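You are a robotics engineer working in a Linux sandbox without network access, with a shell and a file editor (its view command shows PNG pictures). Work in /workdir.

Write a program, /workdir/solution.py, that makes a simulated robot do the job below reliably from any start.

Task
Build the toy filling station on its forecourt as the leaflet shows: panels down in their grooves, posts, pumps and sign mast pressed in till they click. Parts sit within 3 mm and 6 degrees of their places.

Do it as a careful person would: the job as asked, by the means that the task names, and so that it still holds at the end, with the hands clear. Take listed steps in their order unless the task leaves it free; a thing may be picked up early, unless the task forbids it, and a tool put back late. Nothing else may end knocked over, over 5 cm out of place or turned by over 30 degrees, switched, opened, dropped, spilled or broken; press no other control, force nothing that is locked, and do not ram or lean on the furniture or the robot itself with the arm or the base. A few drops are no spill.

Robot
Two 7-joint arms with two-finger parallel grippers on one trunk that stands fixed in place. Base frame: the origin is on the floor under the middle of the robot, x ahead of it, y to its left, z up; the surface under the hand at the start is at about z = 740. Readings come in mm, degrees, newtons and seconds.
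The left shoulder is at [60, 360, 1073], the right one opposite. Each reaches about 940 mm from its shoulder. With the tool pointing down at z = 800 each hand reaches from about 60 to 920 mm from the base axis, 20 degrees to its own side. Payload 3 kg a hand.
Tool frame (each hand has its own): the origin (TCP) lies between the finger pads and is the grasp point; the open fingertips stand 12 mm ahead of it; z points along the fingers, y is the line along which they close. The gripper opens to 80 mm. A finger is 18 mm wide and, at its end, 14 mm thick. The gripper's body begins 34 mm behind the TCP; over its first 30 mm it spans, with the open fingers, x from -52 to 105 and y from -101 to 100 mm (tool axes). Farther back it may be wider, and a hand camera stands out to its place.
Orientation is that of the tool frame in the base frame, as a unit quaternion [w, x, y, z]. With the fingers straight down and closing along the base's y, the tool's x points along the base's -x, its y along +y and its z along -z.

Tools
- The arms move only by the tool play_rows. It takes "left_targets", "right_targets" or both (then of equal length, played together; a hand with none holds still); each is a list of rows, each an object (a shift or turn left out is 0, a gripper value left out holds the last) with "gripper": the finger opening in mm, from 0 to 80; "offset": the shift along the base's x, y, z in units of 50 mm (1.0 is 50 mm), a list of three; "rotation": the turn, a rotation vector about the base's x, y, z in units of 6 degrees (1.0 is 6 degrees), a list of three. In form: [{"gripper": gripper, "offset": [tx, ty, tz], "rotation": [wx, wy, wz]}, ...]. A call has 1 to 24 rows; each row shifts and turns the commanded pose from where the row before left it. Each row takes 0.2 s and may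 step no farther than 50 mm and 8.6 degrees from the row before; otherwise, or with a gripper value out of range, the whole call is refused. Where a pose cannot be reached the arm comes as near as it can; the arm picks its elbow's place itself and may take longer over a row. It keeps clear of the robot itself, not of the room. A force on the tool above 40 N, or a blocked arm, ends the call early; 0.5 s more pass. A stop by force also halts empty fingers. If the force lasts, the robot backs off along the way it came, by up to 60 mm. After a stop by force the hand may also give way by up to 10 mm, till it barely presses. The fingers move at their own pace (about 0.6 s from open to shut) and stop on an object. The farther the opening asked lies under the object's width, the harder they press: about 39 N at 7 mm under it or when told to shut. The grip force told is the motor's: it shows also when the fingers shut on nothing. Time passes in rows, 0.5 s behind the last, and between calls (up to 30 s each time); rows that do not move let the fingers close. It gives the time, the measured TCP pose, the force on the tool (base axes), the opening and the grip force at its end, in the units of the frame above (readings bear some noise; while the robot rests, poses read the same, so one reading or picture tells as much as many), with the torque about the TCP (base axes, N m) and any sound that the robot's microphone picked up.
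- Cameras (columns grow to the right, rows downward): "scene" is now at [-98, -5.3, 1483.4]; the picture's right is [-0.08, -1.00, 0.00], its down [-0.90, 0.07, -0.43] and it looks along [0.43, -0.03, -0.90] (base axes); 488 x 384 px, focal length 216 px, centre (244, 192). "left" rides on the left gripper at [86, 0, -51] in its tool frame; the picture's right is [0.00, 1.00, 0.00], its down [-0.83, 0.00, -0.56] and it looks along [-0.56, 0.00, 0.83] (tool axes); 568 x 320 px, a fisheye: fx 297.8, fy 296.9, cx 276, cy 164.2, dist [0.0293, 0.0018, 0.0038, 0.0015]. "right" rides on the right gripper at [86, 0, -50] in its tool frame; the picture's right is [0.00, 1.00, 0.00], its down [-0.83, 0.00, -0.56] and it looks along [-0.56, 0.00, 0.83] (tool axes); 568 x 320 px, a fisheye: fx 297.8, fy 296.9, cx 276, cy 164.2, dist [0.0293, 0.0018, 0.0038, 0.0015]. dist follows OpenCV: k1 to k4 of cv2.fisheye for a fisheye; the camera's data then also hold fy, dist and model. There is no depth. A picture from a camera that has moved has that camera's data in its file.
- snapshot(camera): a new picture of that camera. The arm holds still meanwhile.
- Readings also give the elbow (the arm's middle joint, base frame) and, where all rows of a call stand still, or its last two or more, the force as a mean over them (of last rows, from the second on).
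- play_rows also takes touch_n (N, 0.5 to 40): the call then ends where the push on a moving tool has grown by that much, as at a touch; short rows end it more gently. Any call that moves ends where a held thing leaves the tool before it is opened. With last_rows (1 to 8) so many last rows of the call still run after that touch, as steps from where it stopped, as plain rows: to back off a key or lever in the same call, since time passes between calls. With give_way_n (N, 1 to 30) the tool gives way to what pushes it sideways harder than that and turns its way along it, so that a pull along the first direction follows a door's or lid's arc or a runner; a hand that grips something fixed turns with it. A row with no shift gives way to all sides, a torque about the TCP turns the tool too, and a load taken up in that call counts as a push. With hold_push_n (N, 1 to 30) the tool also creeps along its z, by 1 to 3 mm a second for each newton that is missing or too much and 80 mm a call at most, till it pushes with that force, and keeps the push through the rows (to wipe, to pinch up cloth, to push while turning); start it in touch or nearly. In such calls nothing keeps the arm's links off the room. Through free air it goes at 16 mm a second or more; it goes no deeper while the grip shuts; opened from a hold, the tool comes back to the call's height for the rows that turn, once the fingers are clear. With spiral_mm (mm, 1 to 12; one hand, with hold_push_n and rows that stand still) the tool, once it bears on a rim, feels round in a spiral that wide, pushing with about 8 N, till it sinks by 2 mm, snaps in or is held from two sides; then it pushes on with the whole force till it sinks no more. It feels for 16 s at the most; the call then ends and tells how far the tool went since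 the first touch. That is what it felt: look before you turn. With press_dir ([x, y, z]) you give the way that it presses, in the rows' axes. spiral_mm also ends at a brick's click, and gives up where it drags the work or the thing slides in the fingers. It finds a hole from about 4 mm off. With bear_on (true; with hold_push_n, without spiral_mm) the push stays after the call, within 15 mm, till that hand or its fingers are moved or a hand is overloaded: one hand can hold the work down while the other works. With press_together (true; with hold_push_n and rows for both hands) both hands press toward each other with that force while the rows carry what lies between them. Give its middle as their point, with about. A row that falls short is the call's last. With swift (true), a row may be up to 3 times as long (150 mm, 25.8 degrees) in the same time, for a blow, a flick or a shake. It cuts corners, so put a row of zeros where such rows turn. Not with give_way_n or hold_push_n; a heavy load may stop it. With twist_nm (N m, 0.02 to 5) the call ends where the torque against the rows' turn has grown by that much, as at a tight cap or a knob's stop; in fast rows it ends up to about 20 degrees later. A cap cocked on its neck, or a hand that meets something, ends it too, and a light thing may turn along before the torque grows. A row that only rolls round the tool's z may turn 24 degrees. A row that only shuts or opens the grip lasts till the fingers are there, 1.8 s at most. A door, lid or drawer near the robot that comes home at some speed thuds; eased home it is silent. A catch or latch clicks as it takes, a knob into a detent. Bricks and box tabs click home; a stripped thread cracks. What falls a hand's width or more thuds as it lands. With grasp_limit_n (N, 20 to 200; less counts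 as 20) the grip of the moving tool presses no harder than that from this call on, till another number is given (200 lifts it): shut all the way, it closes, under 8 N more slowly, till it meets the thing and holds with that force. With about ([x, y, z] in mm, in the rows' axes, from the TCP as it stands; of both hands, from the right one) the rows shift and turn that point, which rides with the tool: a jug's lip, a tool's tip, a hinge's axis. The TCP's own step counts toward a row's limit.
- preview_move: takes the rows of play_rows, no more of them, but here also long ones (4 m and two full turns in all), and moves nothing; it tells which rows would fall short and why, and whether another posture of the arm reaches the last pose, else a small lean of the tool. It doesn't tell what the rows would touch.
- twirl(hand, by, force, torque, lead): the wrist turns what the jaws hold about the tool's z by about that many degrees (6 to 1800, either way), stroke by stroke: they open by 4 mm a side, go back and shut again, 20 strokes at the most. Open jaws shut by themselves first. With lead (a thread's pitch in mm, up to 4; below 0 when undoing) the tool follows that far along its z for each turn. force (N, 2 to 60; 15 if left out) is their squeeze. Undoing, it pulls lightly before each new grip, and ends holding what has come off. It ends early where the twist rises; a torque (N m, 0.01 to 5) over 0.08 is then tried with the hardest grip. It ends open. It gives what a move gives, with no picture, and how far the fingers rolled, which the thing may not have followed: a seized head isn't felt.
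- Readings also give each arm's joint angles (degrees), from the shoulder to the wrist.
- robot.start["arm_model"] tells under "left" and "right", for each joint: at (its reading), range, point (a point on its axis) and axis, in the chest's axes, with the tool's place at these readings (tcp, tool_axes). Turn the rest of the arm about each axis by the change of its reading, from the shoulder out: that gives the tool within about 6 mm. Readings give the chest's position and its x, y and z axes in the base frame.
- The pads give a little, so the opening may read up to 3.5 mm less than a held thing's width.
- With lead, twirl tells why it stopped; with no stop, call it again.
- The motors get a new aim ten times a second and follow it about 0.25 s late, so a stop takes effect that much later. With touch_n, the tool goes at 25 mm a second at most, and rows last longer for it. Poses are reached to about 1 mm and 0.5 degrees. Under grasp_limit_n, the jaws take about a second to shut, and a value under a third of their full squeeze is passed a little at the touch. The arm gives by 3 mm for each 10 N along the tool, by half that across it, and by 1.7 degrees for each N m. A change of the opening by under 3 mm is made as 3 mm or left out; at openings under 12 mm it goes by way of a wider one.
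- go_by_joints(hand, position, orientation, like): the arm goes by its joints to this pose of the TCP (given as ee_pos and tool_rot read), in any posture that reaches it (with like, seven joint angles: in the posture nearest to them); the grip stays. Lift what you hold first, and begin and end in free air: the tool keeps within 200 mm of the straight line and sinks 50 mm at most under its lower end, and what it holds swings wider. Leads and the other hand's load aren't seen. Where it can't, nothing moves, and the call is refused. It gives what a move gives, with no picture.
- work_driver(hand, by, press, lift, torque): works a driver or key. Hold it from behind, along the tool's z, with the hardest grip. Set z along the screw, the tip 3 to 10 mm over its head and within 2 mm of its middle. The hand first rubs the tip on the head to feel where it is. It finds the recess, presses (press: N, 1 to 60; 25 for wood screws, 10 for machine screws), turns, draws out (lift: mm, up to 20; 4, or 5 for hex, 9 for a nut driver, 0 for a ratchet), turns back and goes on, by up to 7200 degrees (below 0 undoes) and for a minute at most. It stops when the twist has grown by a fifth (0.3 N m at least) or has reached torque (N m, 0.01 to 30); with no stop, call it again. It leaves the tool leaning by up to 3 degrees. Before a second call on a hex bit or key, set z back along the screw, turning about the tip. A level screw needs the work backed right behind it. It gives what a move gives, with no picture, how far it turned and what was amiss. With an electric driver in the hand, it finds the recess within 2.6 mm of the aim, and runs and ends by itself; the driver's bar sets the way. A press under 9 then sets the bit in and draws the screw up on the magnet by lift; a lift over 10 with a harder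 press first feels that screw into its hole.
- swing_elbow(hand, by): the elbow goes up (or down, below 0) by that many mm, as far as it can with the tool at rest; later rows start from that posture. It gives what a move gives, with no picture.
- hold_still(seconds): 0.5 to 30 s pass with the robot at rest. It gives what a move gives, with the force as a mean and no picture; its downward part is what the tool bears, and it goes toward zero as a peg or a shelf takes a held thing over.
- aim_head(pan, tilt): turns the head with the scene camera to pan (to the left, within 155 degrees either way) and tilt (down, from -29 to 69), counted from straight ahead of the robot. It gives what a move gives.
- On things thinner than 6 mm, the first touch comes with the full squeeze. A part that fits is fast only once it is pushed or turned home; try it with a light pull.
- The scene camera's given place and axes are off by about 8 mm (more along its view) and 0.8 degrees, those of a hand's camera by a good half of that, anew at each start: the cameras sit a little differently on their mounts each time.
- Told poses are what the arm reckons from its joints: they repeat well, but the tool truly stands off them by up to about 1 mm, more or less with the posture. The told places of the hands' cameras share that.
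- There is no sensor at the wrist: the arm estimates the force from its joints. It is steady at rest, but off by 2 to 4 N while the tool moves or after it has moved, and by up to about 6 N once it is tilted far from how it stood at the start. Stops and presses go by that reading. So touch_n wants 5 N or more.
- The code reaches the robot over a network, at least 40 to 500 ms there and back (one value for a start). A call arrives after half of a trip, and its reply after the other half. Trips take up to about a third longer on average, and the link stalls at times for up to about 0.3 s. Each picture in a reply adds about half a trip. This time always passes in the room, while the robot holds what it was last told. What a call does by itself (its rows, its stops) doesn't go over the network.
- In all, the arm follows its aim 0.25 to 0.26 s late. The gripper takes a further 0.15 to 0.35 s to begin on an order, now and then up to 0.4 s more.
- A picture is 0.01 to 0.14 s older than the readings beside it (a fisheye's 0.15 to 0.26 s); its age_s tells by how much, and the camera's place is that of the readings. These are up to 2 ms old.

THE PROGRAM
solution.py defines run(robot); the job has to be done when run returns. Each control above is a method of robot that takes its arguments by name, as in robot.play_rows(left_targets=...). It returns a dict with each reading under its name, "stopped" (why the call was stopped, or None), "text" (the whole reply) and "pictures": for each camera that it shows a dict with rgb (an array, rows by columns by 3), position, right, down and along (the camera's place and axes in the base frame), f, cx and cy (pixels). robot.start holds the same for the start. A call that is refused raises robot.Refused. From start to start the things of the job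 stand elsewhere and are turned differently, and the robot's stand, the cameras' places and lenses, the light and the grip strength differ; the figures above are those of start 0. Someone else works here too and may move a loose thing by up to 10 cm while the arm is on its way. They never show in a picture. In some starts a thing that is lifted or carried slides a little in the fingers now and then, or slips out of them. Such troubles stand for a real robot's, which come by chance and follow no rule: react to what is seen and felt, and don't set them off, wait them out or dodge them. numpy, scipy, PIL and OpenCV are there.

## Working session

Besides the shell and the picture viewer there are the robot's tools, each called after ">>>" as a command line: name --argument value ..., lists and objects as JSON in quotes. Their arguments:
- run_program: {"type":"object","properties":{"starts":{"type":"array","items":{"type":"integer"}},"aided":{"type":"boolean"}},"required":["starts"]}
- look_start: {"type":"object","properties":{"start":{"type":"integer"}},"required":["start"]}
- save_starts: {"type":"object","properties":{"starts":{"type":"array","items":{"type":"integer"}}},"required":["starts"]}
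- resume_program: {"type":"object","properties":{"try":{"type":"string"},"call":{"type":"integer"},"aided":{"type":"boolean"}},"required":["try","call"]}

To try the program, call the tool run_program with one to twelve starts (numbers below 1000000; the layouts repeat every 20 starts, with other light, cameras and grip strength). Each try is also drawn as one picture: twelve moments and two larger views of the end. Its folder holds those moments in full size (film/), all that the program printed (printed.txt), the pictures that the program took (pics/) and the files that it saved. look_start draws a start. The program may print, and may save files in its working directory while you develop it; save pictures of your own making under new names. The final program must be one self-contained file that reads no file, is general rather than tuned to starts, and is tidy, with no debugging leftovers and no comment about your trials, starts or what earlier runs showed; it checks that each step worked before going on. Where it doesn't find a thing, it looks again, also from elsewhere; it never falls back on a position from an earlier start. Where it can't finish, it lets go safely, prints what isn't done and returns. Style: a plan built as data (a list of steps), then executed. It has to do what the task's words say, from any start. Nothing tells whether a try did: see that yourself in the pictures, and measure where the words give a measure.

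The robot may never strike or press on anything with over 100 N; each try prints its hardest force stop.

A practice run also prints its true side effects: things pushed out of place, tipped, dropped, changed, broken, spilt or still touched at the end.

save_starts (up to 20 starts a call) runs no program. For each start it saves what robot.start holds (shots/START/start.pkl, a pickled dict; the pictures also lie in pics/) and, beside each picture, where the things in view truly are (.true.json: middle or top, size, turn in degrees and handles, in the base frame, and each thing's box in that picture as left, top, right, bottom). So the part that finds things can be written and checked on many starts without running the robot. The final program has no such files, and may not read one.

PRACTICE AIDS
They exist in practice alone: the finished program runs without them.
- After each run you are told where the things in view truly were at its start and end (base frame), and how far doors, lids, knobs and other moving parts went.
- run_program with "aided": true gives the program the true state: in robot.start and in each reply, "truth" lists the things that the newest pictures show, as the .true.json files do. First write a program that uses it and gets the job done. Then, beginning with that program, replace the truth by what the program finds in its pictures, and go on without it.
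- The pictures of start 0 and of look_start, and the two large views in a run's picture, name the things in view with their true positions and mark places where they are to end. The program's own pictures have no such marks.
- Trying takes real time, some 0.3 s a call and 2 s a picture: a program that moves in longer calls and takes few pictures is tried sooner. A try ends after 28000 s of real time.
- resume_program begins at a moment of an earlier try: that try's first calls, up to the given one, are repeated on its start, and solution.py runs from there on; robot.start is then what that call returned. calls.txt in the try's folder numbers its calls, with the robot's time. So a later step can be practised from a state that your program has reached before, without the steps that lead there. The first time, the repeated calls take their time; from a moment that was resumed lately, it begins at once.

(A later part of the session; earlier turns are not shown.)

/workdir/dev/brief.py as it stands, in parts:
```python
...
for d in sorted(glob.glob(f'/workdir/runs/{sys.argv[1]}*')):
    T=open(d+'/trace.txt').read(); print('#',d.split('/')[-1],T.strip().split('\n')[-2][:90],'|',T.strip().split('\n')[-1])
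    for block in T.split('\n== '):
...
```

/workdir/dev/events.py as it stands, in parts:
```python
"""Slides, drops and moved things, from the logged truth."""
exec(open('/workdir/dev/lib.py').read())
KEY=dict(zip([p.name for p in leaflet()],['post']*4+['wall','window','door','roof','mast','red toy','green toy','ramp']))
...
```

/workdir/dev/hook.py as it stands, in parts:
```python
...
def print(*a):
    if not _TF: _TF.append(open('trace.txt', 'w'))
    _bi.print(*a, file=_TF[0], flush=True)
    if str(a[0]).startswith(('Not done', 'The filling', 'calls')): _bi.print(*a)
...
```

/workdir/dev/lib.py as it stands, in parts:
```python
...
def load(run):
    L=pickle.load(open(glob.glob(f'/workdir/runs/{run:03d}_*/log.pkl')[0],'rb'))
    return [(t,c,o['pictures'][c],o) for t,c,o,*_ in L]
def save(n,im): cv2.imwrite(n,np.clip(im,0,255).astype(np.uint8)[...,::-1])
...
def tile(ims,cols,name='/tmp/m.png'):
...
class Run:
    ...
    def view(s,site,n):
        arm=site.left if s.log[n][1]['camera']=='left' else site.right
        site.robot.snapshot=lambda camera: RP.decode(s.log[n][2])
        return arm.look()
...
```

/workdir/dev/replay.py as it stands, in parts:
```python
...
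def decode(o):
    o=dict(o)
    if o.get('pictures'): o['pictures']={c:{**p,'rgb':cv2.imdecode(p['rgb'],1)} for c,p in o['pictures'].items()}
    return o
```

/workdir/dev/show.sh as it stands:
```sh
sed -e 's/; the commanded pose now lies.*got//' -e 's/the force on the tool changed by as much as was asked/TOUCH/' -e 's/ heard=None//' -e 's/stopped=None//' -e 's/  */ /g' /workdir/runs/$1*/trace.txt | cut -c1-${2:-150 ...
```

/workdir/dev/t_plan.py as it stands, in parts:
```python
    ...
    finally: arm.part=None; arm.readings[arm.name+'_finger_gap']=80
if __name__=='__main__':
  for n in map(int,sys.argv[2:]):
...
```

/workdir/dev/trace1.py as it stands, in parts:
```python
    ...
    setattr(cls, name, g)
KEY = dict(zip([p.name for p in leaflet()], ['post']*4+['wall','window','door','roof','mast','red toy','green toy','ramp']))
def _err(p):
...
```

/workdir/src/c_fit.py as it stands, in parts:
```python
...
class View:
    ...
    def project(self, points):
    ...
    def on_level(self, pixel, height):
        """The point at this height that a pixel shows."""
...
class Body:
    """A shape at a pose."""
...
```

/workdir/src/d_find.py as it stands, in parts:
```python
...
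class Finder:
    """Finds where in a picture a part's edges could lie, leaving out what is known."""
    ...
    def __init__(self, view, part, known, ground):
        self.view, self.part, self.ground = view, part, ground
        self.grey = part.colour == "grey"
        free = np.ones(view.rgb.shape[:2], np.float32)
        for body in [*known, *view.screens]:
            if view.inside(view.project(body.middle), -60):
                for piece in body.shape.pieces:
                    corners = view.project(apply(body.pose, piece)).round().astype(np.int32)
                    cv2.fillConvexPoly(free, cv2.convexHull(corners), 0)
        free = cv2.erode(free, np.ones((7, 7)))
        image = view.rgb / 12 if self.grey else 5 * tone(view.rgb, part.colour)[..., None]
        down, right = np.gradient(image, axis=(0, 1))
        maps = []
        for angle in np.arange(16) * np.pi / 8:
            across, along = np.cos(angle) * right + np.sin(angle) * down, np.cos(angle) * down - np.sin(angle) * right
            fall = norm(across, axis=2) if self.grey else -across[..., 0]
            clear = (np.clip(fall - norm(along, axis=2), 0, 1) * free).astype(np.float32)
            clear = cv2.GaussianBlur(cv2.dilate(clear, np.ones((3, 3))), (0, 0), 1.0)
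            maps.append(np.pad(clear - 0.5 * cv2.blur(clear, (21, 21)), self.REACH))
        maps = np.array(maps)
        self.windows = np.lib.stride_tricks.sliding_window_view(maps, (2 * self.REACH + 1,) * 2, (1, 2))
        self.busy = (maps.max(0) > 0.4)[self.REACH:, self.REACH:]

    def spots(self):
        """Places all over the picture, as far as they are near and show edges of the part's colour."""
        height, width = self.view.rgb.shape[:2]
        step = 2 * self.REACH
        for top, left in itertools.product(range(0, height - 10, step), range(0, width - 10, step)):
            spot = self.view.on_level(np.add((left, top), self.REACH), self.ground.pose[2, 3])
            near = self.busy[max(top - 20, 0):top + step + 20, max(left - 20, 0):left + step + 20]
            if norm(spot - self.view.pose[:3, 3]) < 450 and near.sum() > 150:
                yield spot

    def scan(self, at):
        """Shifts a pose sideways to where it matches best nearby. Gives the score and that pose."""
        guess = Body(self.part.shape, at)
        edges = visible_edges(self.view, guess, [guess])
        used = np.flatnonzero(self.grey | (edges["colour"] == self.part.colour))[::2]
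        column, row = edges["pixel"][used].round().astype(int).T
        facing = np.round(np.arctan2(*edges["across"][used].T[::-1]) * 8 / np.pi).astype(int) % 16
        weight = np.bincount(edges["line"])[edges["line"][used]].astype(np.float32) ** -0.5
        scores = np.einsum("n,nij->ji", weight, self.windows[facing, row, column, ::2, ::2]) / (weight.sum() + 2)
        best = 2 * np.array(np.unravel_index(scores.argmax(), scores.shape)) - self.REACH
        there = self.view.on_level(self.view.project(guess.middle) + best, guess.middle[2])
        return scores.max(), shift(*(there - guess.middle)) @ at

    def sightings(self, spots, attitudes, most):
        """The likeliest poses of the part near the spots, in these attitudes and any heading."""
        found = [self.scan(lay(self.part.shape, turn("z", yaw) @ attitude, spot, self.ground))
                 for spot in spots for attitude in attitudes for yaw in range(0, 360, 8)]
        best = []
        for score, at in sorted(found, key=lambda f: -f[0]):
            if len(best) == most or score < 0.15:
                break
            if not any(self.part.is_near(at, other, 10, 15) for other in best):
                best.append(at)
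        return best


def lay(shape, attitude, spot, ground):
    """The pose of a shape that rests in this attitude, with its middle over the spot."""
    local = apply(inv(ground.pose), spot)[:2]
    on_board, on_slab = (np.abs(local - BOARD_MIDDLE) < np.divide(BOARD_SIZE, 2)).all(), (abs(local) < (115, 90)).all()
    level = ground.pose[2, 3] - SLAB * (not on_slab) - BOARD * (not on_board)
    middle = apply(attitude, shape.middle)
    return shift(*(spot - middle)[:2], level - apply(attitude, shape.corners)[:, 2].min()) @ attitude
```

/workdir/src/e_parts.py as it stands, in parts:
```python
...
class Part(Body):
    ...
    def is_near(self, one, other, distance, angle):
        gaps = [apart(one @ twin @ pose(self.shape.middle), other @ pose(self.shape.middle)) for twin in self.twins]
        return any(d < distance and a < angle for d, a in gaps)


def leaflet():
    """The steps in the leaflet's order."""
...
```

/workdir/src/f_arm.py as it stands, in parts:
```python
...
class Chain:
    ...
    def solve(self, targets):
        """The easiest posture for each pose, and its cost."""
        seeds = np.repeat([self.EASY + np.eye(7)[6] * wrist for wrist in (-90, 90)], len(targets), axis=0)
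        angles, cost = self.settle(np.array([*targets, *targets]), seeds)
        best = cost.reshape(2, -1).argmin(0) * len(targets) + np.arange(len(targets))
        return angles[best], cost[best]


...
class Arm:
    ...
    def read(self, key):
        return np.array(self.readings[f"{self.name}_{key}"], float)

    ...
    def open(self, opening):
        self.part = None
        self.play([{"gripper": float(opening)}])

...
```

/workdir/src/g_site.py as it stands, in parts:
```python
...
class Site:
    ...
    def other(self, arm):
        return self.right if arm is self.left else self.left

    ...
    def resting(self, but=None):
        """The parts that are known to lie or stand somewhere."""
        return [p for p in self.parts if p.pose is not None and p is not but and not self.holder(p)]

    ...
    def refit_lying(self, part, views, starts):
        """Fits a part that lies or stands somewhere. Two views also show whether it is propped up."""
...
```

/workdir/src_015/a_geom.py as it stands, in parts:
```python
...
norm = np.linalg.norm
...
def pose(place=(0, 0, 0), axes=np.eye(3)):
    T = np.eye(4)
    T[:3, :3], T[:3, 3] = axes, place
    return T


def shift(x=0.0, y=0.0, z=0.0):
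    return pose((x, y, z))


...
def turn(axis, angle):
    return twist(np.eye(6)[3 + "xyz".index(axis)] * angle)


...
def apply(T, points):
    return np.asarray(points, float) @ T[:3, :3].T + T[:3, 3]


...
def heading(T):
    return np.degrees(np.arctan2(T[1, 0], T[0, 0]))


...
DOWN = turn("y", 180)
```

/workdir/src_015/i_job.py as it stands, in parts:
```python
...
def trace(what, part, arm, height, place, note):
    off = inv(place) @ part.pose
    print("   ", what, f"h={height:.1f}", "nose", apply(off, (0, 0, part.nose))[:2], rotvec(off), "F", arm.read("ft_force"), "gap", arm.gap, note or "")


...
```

```bash
cd /workdir && cat > dev/pics.py <<'E'
"""python dev/pics.py RUN:N ... shows the first snapshots from call N on."""
exec(open('/workdir/dev/lib.py').read())
ims=[]; cache={}
for a in sys.argv[1:]:
    r,n=a.split(':'); R=cache.setdefault(r,None) or Run(r); cache[r]=R; n=min(i for i in R.snaps if i>=int(n))
    o=RP.decode(R.log[n][2]); p=list(o['pictures'].values())[0]; im=p['rgb'][::-1,::-1].copy()
    cv2.putText(im,f'{r[-3:]}:{n}',(2,14),0,.5,(255,0,255),1); ims.append(im)
tile(ims,2)
E
sh dev/show.sh 016_start102 120 | grep -A14 "== sign mast" | tail -9; sh dev/show.sh 016_start103 150| grep -A12 "== ramp"; python dev/pics.py 016_start100:284 016_start101:166 016_start101:304 016_start102:143 016_start102:1290 016_start102:1300
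```

```text
sign mast: it slipped out of the fingers
 [1268] refit_lying sign mast 0.45 v=1 n=1 [645. 110. 769.] err 73 tilt 90/159 d=310
 [1268] refit_lying sign mast 0.49 v=1 n=1 [652. 109. 779.] err 66 tilt 81/159 d=302
 [1268] refit_lying sign mast 0.16 v=1 n=1 [646. 35. 769.] err 55 tilt 90/159 d=280
 [1268] refit_lying sign mast 0.54 v=1 n=1 [647. 110. 779.] err 66 tilt 81/159 d=302
 [1268] refit_lying sign mast 0.00 v=1 n=1 [667. 104. 779.] err 67 tilt 81/159 d=303
 [1268] refit_lying sign mast 0.18 v=1 n=1 [642. 35. 779.] err 47 tilt 81/159 d=270
 [1268] refit_lying sign mast 0.00 v=1 n=1 [678. -46. 805.] err 111 tilt 0/159 d=241
 [1276] refit_lying sign mast 0.00 v=2 n=1 [647. 110. 779.] err 66 tilt 81/159 d=212
== ramp 1306.9
 [643] route 1.3s r w63.6 at[27. 0. 14.] lean0 yaw-160 c2.5+0.0 -> r w63.6 at[27. 0. 14.] lean0 yaw90 c0.2+0.1 
ramp: the right arm can't reach there
 [645] LOST ramp placed=False
 [648] refit_lying ramp 0.00 v=1 n=1 [ 326. -240. 753.] err 5 tilt nan/0 d=279
 [648] refit_lying ramp 0.32 v=1 n=1 [ 322. -241. 752.] err 7 tilt 180/0 d=280
 [648] refit_lying ramp 0.58 v=1 n=1 [ 324. -243. 752.] err 7 tilt 180/0 d=280
 [648] refit_lying ramp 0.00 v=1 n=1 [ 322. -242. 753.] err 6 tilt nan/0 d=279
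 [648] refit_lying ramp 0.25 v=1 n=1 [ 330. -239. 757.] err 5 tilt 180/0 d=275
 [658] refit_lying ramp 0.44 v=1 n=1 [ 324. -242. 757.] err 2 tilt 0/0 d=292
 [658] refit_lying ramp 0.43 v=1 n=1 [ 324. -242. 757.] err 2 tilt 180/0 d=292
 [658] refit_lying ramp 0.23 v=1 n=1 [ 303. -186. 757.] err 59 tilt 180/0 d=288
 [658] refit_lying ramp 0.21 v=1 n=1 [ 344. -298. 757.] err 60 tilt 0/0 d=308
(972, 1144, 3)
```

View /tmp/m.png

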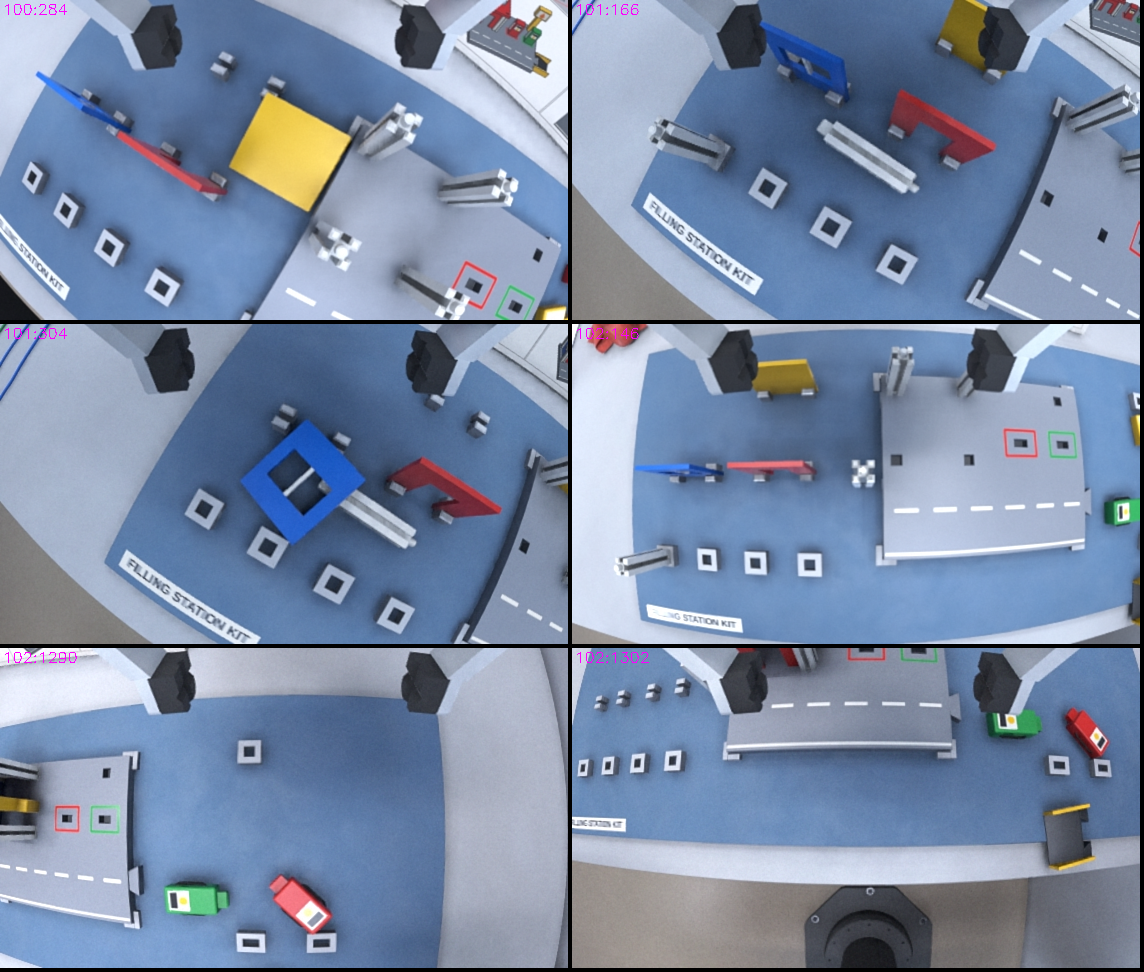

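```bash
cd /workdir && sh dev/show.sh 016_start102 170 | grep -A7 "== sign mast"; cat > /tmp/a.py <<'E'
exec(open('/workdir/dev/lib.py').read())
R=Run('016_start102')
for i in range(1252,1266):
    n,kw,o,st=R.log[i]; print(i,n[:4],[ (k[0],len(v)) for k,v in kw.items() if 'targets' in k],o.get('left_ee_pos'),o.get('left_finger_gap'),o.get('right_ee_pos'),o.get('right_finger_gap'))
R=Run('016_start103')
for i in range(643,660):
    n,kw,o,st=R.log[i]; print(i,n[:4],[ (k[0],len(v)) for k,v in kw.items() if 'targets' in k],o.get('right_ee_pos'),np.round(o.get('right_joint angles',[])),o.get('refused',''))
site=R.site(643); ch=site.right.chain
for x in (250,300,350,400):
    print(x,[ (z,t,round(float(ch.solve([shift(x,-260,z)@turn('y',t)@DOWN])[1][0]),1)) for z in (760,820,900,980) for t in (0,20)])
E
python /tmp/a.py
```

```text
== sign mast 3580.0
 [1235] route 10.3s r w13.5 at[ 0. -7. 6.] lean1 yaw96 c0.1+0.0 -> l w14.2 at[ 0. 0. 85.] lean0 yaw-90 c0.6+0.0 meet [ 586. -130. 941.]
 [1246] route 5.1s -> l w14.2 at[ 0. 0. 85.] lean0 yaw-90 c0.6+0.0 meet [ 586. -130. 941.]
 [1253] held 0.80/108 moved [ 1.11 -1.79 -0.72 -0.27 0.17 0.08] gap 13.0
 [1263] play_rows stopped=stopped in row 18 (left hand): the held thing left the tool; the commanded pose is now the measured one heard=thud
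 [1263] LOST sign mast placed=False
sign mast: it slipped out of the fingers
 [1268] refit_lying sign mast 0.45 v=1 n=1 [645. 110. 769.] err 73 tilt 90/159 d=310
1252 play [('r', 1)] [586.5, -67.2, 1002.6] 28.1 [586.1, -159.9, 919.8] 13.0
1253 snap [] None None None None
1254 play [('l', 10)] [588.8, -100.2, 969.1] 28.1 [586.1, -159.9, 919.8] 13.0
1255 play [('l', 1)] [588.9, -100.1, 969.2] 13.5 [586.1, -159.9, 919.7] 13.0
1256 play [('l', 1)] [588.9, -100.1, 969.2] 13.5 [586.1, -159.9, 919.8] 13.0
1257 play [('r', 1)] [588.8, -100.1, 969.0] 13.5 [586.1, -159.9, 919.7] 27.1
1258 play [('r', 4)] [588.9, -100.1, 969.0] 13.5 [585.9, -181.8, 941.1] 27.1
1259 play [('r', 5)] [589.0, -100.0, 969.0] 13.5 [586.7, -252.1, 1012.4] 27.1
1260 play [('l', 1)] [588.8, -100.1, 969.1] 13.5 [586.6, -251.6, 1012.2] 27.1
1261 play [('r', 20)] [588.7, -100.2, 969.1] 13.5 [430.5, -360.1, 1037.2] 27.1
1262 play [('r', 3)] [588.9, -100.1, 969.1] 13.5 [429.9, -359.8, 1036.9] 27.1
1263 play [('l', 18)] [675.3, -48.9, 971.8] 0.0 [430.0, -359.9, 1036.9] 27.1
1264 play [('l', 20)] [430.6, 441.0, 1036.2] 0.0 [430.0, -359.7, 1036.9] 27.1
1265 play [('l', 3)] [430.4, 440.8, 1036.7] 0.0 [430.0, -359.8, 1037.0] 27.1
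643 snap [] None [] 
644 play [('l', 14)] [641.0, -259.4, 935.3] [   2.   26.    2.  103.   19.   70. -140.] 
645 play [('l', 3)] [641.0, -259.4, 935.3] [   2.   26.    2.  102.   19.   70. -140.] 
646 play [('r', 21)] [350.7, -241.1, 949.3] [ 14. -12.   3. 150.  10.  71.  12.] 
647 play [('r', 3)] [351.9, -241.0, 949.1] [ 14. -12.   3. 149.  10.  72.  11.] 
648 snap [] None [] 
649 play [('r', 8)] [346.7, -249.9, 890.0] [ 12.  -9.   2. 158.  18.  54.  21.] 
650 play [('r', 3)] [345.8, -249.0, 890.9] [ 12. -10.   2. 158.  18.  54.  21.] 
651 snap [] None [] 
652 play [('r', 3)] [346.9, -250.0, 890.8] [ 12. -10.   2. 158.  18.  54.  21.] 
653 snap [] None [] 
654 play [('r', 3)] [346.0, -250.5, 890.1] [ 12.  -9.   2. 158.  17.  54.  22.] 
655 snap [] None [] 
656 play [('r', 8)] [271.9, -228.1, 948.8] [ 21. -25.   3. 162.  14.  72.  16.] 
657 play [('r', 3)] [271.0, -228.9, 949.0] [ 21. -25.   3. 162.  13.  72.  16.] 
658 snap [] None [] 
659 play [('r', 8)] [345.9, -249.3, 890.5] [ 15. -10.  -0. 158.  17.  54.  21.] Traceback (most recent call last):
  File "/tmp/a.py", line 8, in <module>
    site=R.site(643); ch=site.right.chain
                         ^^^^^^^^^^
AttributeError: 'tuple' object has no attribute 'right'
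```

```bash
cd /workdir && python - <<'E'
p='src/d_find.py'; s=open(p).read()
s=s.replace('''        for body in [*known, *view.screens]:
''','''        for body in [*view.screens, *(other for other in known if self.grey or other.colour == part.colour)]:
''')
old=s[s.index("    def spots(self):"):s.index("    def scan(self")]
new='''    def spots(self):
        """Places all over the picture, as far as they are near and show edges of the part's colour."""
        height, width = self.view.rgb.shape[:2]
        step = 2 * self.REACH
        for top, left in itertools.product(range(0, height - 10, step), range(0, width - 10, step)):
            spot = self.view.on_level(np.add((left, top), self.REACH), self.ground.pose[2, 3])
            near = self.busy[max(top - 20, 0):top + step + 20, max(left - 20, 0):left + step + 20]
            if norm(spot - self.view.pose[:3, 3]) < 450 and near.sum() > 150:
                yield spot

'''
s=s.replace(old,new)
old=s[s.index("    def sightings(self"):s.index("def lay(")]
new='''    def sightings(self, spots, attitudes):
        """The best match near each spot, for each attitude and heading."""
        found = []
        for spot, attitude in itertools.product(spots, attitudes):
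            for yaw in range(0, 360 // len(self.part.twins) if abs(attitude[2, 2]) > 0.99 else 360, 8):
                guess = Body(self.part.shape, lay(self.part.shape, turn("z", yaw) @ attitude, spot, self.ground))
                centre = self.view.on_level(self.view.project(spot), guess.middle[2])
                found.append(self.scan(shift(*(centre - guess.middle)) @ guess.pose))
        return found

    def confirm(self, score, at, eye):
        """Adds this picture's word to a sighting from another eye, and moves it to where the two agree."""
        middle, own_eye = apply(at, self.part.shape.middle), self.view.pose[:3, 3]
        own_score, own = self.scan(at)
        rays = np.column_stack([middle - eye, own_eye - apply(own, self.part.shape.middle)])
        lengths = np.linalg.lstsq(rays, own_eye - eye, rcond=None)[0]
        miss = norm(rays @ lengths - own_eye + eye)
        return score + own_score * np.exp(-(miss / 6) ** 2), shift(*(lengths[0] - 1) * rays[:, 0]) @ at


def likeliest(part, sightings, most):
    """The poses of the best sightings that differ from each other."""
    best = []
    for score, at in sorted(sightings, key=lambda sighting: -sighting[0]):
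        if len(best) == most or score < 0.15:
            break
        if not any(part.is_near(at, other, 12, 15) for _, other in best):
            best.append((score, at))
    return best


'''
s=s.replace(old,new)
s=s.replace('''    middle = apply(attitude, shape.middle)
    return shift(*(spot - middle)[:2], level - apply(attitude, shape.corners)[:, 2].min()) @ attitude''','''    middle = apply(attitude, shape.middle)
    return shift(*(spot - middle)[:2], level - (shape.corners @ attitude[2, :3]).min()) @ attitude''')
open(p,'w').write(s)
E
cat > /tmp/a.py <<'E'
exec(open('/workdir/dev/lib.py').read())
import time,re
KEY = dict(zip([p.name for p in leaflet()], ['post']*4+['wall','window','door','roof','mast','red toy','green toy','ramp']))
def allround(part):
    return [turn("x", tip) @ turn("z", roll) for tip in np.arange(0,181,22.5) for roll in np.arange(0, 360/len(part.twins), 30/max(np.sin(np.radians(tip)),0.01))]
def test(R,n,name,radius=130,full=False):
    i=R.snaps.index(n); site,arm,v2=R.site(n,False); _,_,v1=R.site(R.snaps[i-1],False)
    p=[q for q in site.parts if q.name==name][0]; mid=p.middle; views=[v1,v2]
    T=[t for t in R.log[n][2]['truth'] if KEY[name] in t['name']]
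    T=[t for t in T if all(norm(q.middle-t['centre'])>10 for q in site.resting(p))]
    if not T: return
    t0=T[0]; F=[Finder(v,p,site.resting(p),site.ground) for v in views]; t=time.time()
    att=allround(p) if full else p.rests; S=[]
    for f,g in (F,F[::-1]):
        sp=[s for s in f.spots() if norm((s-t0['centre'])[:2])<radius]
        S+=[g.confirm(*s,f.view.pose[:3,3]) for s in likeliest(p,f.sightings(sp,att),25)]
    S=likeliest(p,S,6); t1=time.time()-t
    out=[]
    for sc,at in S:
        e0=norm(apply(at,p.shape.middle)-t0['centre']); sh=site.refit_lying(p,views,[at]); out.append(f"{sc:.2f}>{sh:.2f} e{e0:.0f}>{norm(p.middle-t0['centre']):.0f}")
    print(n,name,t0['tilt'],f'{t1:.0f}s',' | '.join(out),flush=True)
if __name__=='__main__':
  for r in sys.argv[1:]:
    R=Run(r); seen=set()
    for l in open(R.d+'/trace.txt'):
        m=re.match(r' *\[(\d+)\] refit_lying (.*?) [\d.]+ v=2',l)
        if m and m.group(2) not in seen and int(m.group(1))>70: seen.add(m.group(2)); test(R,int(m.group(1)),m.group(2))
E
python /tmp/a.py 016_start100 016_start101 > /tmp/o1 & python /tmp/a.py 016_start102 016_start103 >/tmp/o2 ; wait; cat /tmp/o1 /tmp/o2
```

```text
87 post 1 96 6s 1.05>0.78 e2>1 | 0.94>0.59 e2>3 | 0.76>0.38 e144>141 | 0.71>0.00 e97>97 | 0.71>0.00 e15>15 | 0.69>0.00 e107>106
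181 post 3 0 5s 0.86>0.00 e86>86 | 0.85>0.00 e95>94 | 0.78>0.50 e95>95 | 0.72>0.00 e103>101 | 0.67>0.34 e85>85 | 0.66>0.00 e82>82
287 yellow wall 90 2s 0.90>0.51 e4>5 | 0.88>0.51 e5>5 | 0.83>0.90 e16>1 | 0.69>0.90 e6>1 | 0.69>0.00 e13>13 | 0.68>0.90 e16>1
436 roof 0 1s 1.21>0.50 e4>1 | 0.93>0.79 e2>1 | 0.40>0.15 e42>41 | 0.38>0.10 e57>55 | 0.37>0.00 e51>51 | 0.36>0.16 e40>44
593 green pump 90 3s 1.19>0.82 e2>0 | 0.78>0.33 e9>9 | 0.70>0.41 e9>3 | 0.63>0.00 e11>11 | 0.51>0.00 e29>18 | 0.51>0.19 e7>6
113 post 2 0 5s 0.89>0.00 e107>106 | 0.74>0.46 e128>127 | 0.74>0.00 e159>159 | 0.72>0.00 e109>107 | 0.67>0.00 e145>144 | 0.67>0.00 e119>117
169 post 3 90 5s 1.11>0.81 e2>2 | 0.89>0.00 e4>4 | 0.71>0.31 e9>9 | 0.66>0.34 e11>7 | 0.62>0.30 e2>3 | 0.60>0.00 e131>131
307 blue window 100 2s 0.84>0.75 e3>1 | 0.83>0.62 e4>1 | 0.50>0.25 e10>5 | 0.43>0.63 e3>1 | 0.43>0.00 e18>15 | 0.40>0.00 e23>20
372 red door 0 1s 0.25>0.07 e37>35 | 0.25>0.01 e14>16 | 0.24>0.18 e30>27 | 0.23>0.11 e58>57 | 0.22>0.00 e37>37 | 0.22>0.00 e9>9
432 roof 0 1s 1.33>0.60 e6>2 | 1.07>0.87 e6>2 | 0.55>0.84 e20>2 | 0.54>0.17 e53>52 | 0.50>0.20 e53>54 | 0.43>0.83 e9>2
480 sign mast 90 4s 1.25>0.71 e2>2 | 0.73>0.00 e3>6 | 0.54>0.33 e72>72 | 0.53>0.00 e7>8 | 0.47>0.00 e11>2 | 0.40>0.24 e65>72
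152 post 3 0 2s 0.79>0.00 e35>35 | 0.78>0.41 e50>51 | 0.78>0.00 e52>52 | 0.77>0.00 e66>64 | 0.74>0.00 e56>56 | 0.68>0.00 e53>53
1075 yellow wall 0 1s 0.29>0.00 e33>33 | 0.28>0.00 e12>12 | 0.27>0.00 e11>11 | 0.26>0.00 e8>8 | 0.24>0.00 e15>15 | 0.24>0.00 e14>14
1166 red door 0 0s 
1276 sign mast 159 1s 0.23>0.00 e89>89 | 0.23>0.00 e217>215 | 0.22>0.09 e7>7 | 0.22>0.15 e49>50 | 0.22>0.10 e13>12 | 0.20>0.00 e114>114
1387 red pump 90 3s 1.25>0.76 e2>0 | 0.77>0.42 e12>10 | 0.73>0.31 e20>24 | 0.62>0.00 e23>9 | 0.55>0.00 e23>9 | 0.49>0.00 e14>14
1507 ramp 0 5s 1.33>0.63 e1>0 | 1.25>0.74 e2>0 | 1.15>0.50 e1>0 | 1.08>0.58 e3>1 | 0.63>0.00 e60>60 | 0.62>0.33 e60>60
165 post 3 0 4s 0.91>0.00 e98>96 | 0.89>0.00 e95>93 | 0.85>0.50 e88>87 | 0.69>0.00 e83>83 | 0.59>0.32 e108>108 | 0.59>0.00 e115>102
222 post 4 90 6s 1.01>0.82 e2>1 | 0.94>0.60 e3>3 | 0.91>0.48 e138>138 | 0.74>0.52 e127>129 | 0.71>0.00 e20>20 | 0.69>0.00 e32>32
426 roof 0 1s 1.23>0.87 e4>2 | 0.85>0.60 e2>2 | 0.57>0.00 e23>16 | 0.50>0.14 e56>56 | 0.46>0.00 e22>15 | 0.44>0.84 e14>2
485 sign mast 90 5s 1.38>0.82 e2>2 | 0.72>0.51 e21>9 | 0.70>0.00 e27>5 | 0.57>0.00 e73>72 | 0.51>0.00 e7>9 | 0.51>0.00 e43>38
721 ramp 0 0s 
```

```bash
cd /workdir && cat > /tmp/b.py <<'E'
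__name__='x'; exec(open('/tmp/a.py').read())
if sys.argv[1]=='1':
    R=Run('016_start102'); print(R.snaps[25:40]); test(R,152,'post 3',full=True); test(R,1276,'sign mast',full=True)
else:
    R=Run('016_start101'); test(R,113,'post 2',full=True); test(R,372,'red door',full=True); test(R,307,'blue window',full=True)
E
python /tmp/b.py 1 > /tmp/o1 & python /tmp/b.py 2 >/tmp/o2 ; wait; cat /tmp/o1 /tmp/o2; python dev/pics.py 016_start102:149 016_start102:152 016_start102:1272 016_start102:1276
```

```text
[129, 134, 146, 149, 152, 155, 158, 161, 166, 171, 174, 177, 180, 183, 188]
152 post 3 0 26s 0.91>0.00 e26>26 | 0.85>0.00 e26>26 | 0.83>0.60 e3>5 | 0.82>0.00 e14>14 | 0.81>0.48 e50>51 | 0.81>0.00 e53>51
1276 sign mast 159 14s 0.54>0.17 e41>42 | 0.51>0.18 e30>29 | 0.49>0.00 e37>34 | 0.48>0.00 e29>29 | 0.47>0.16 e40>38 | 0.47>0.16 e24>29
113 post 2 0 80s 0.91>0.40 e5>3 | 0.80>0.00 e105>104 | 0.76>0.00 e116>115 | 0.76>0.00 e14>14 | 0.75>0.00 e4>4 | 0.73>0.43 e103>104
372 red door 0 33s 1.09>0.79 e7>1 | 0.80>0.00 e5>5 | 0.64>0.00 e30>14 | 0.62>0.27 e12>13 | 0.60>0.00 e22>11 | 0.58>0.24 e11>11
307 blue window 100 77s 0.91>0.62 e2>1 | 0.85>0.75 e1>1 | 0.85>0.75 e2>1 | 0.84>0.63 e2>1 | 0.81>0.00 e2>3 | 0.81>0.75 e3>1
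(648, 1144, 3)
```

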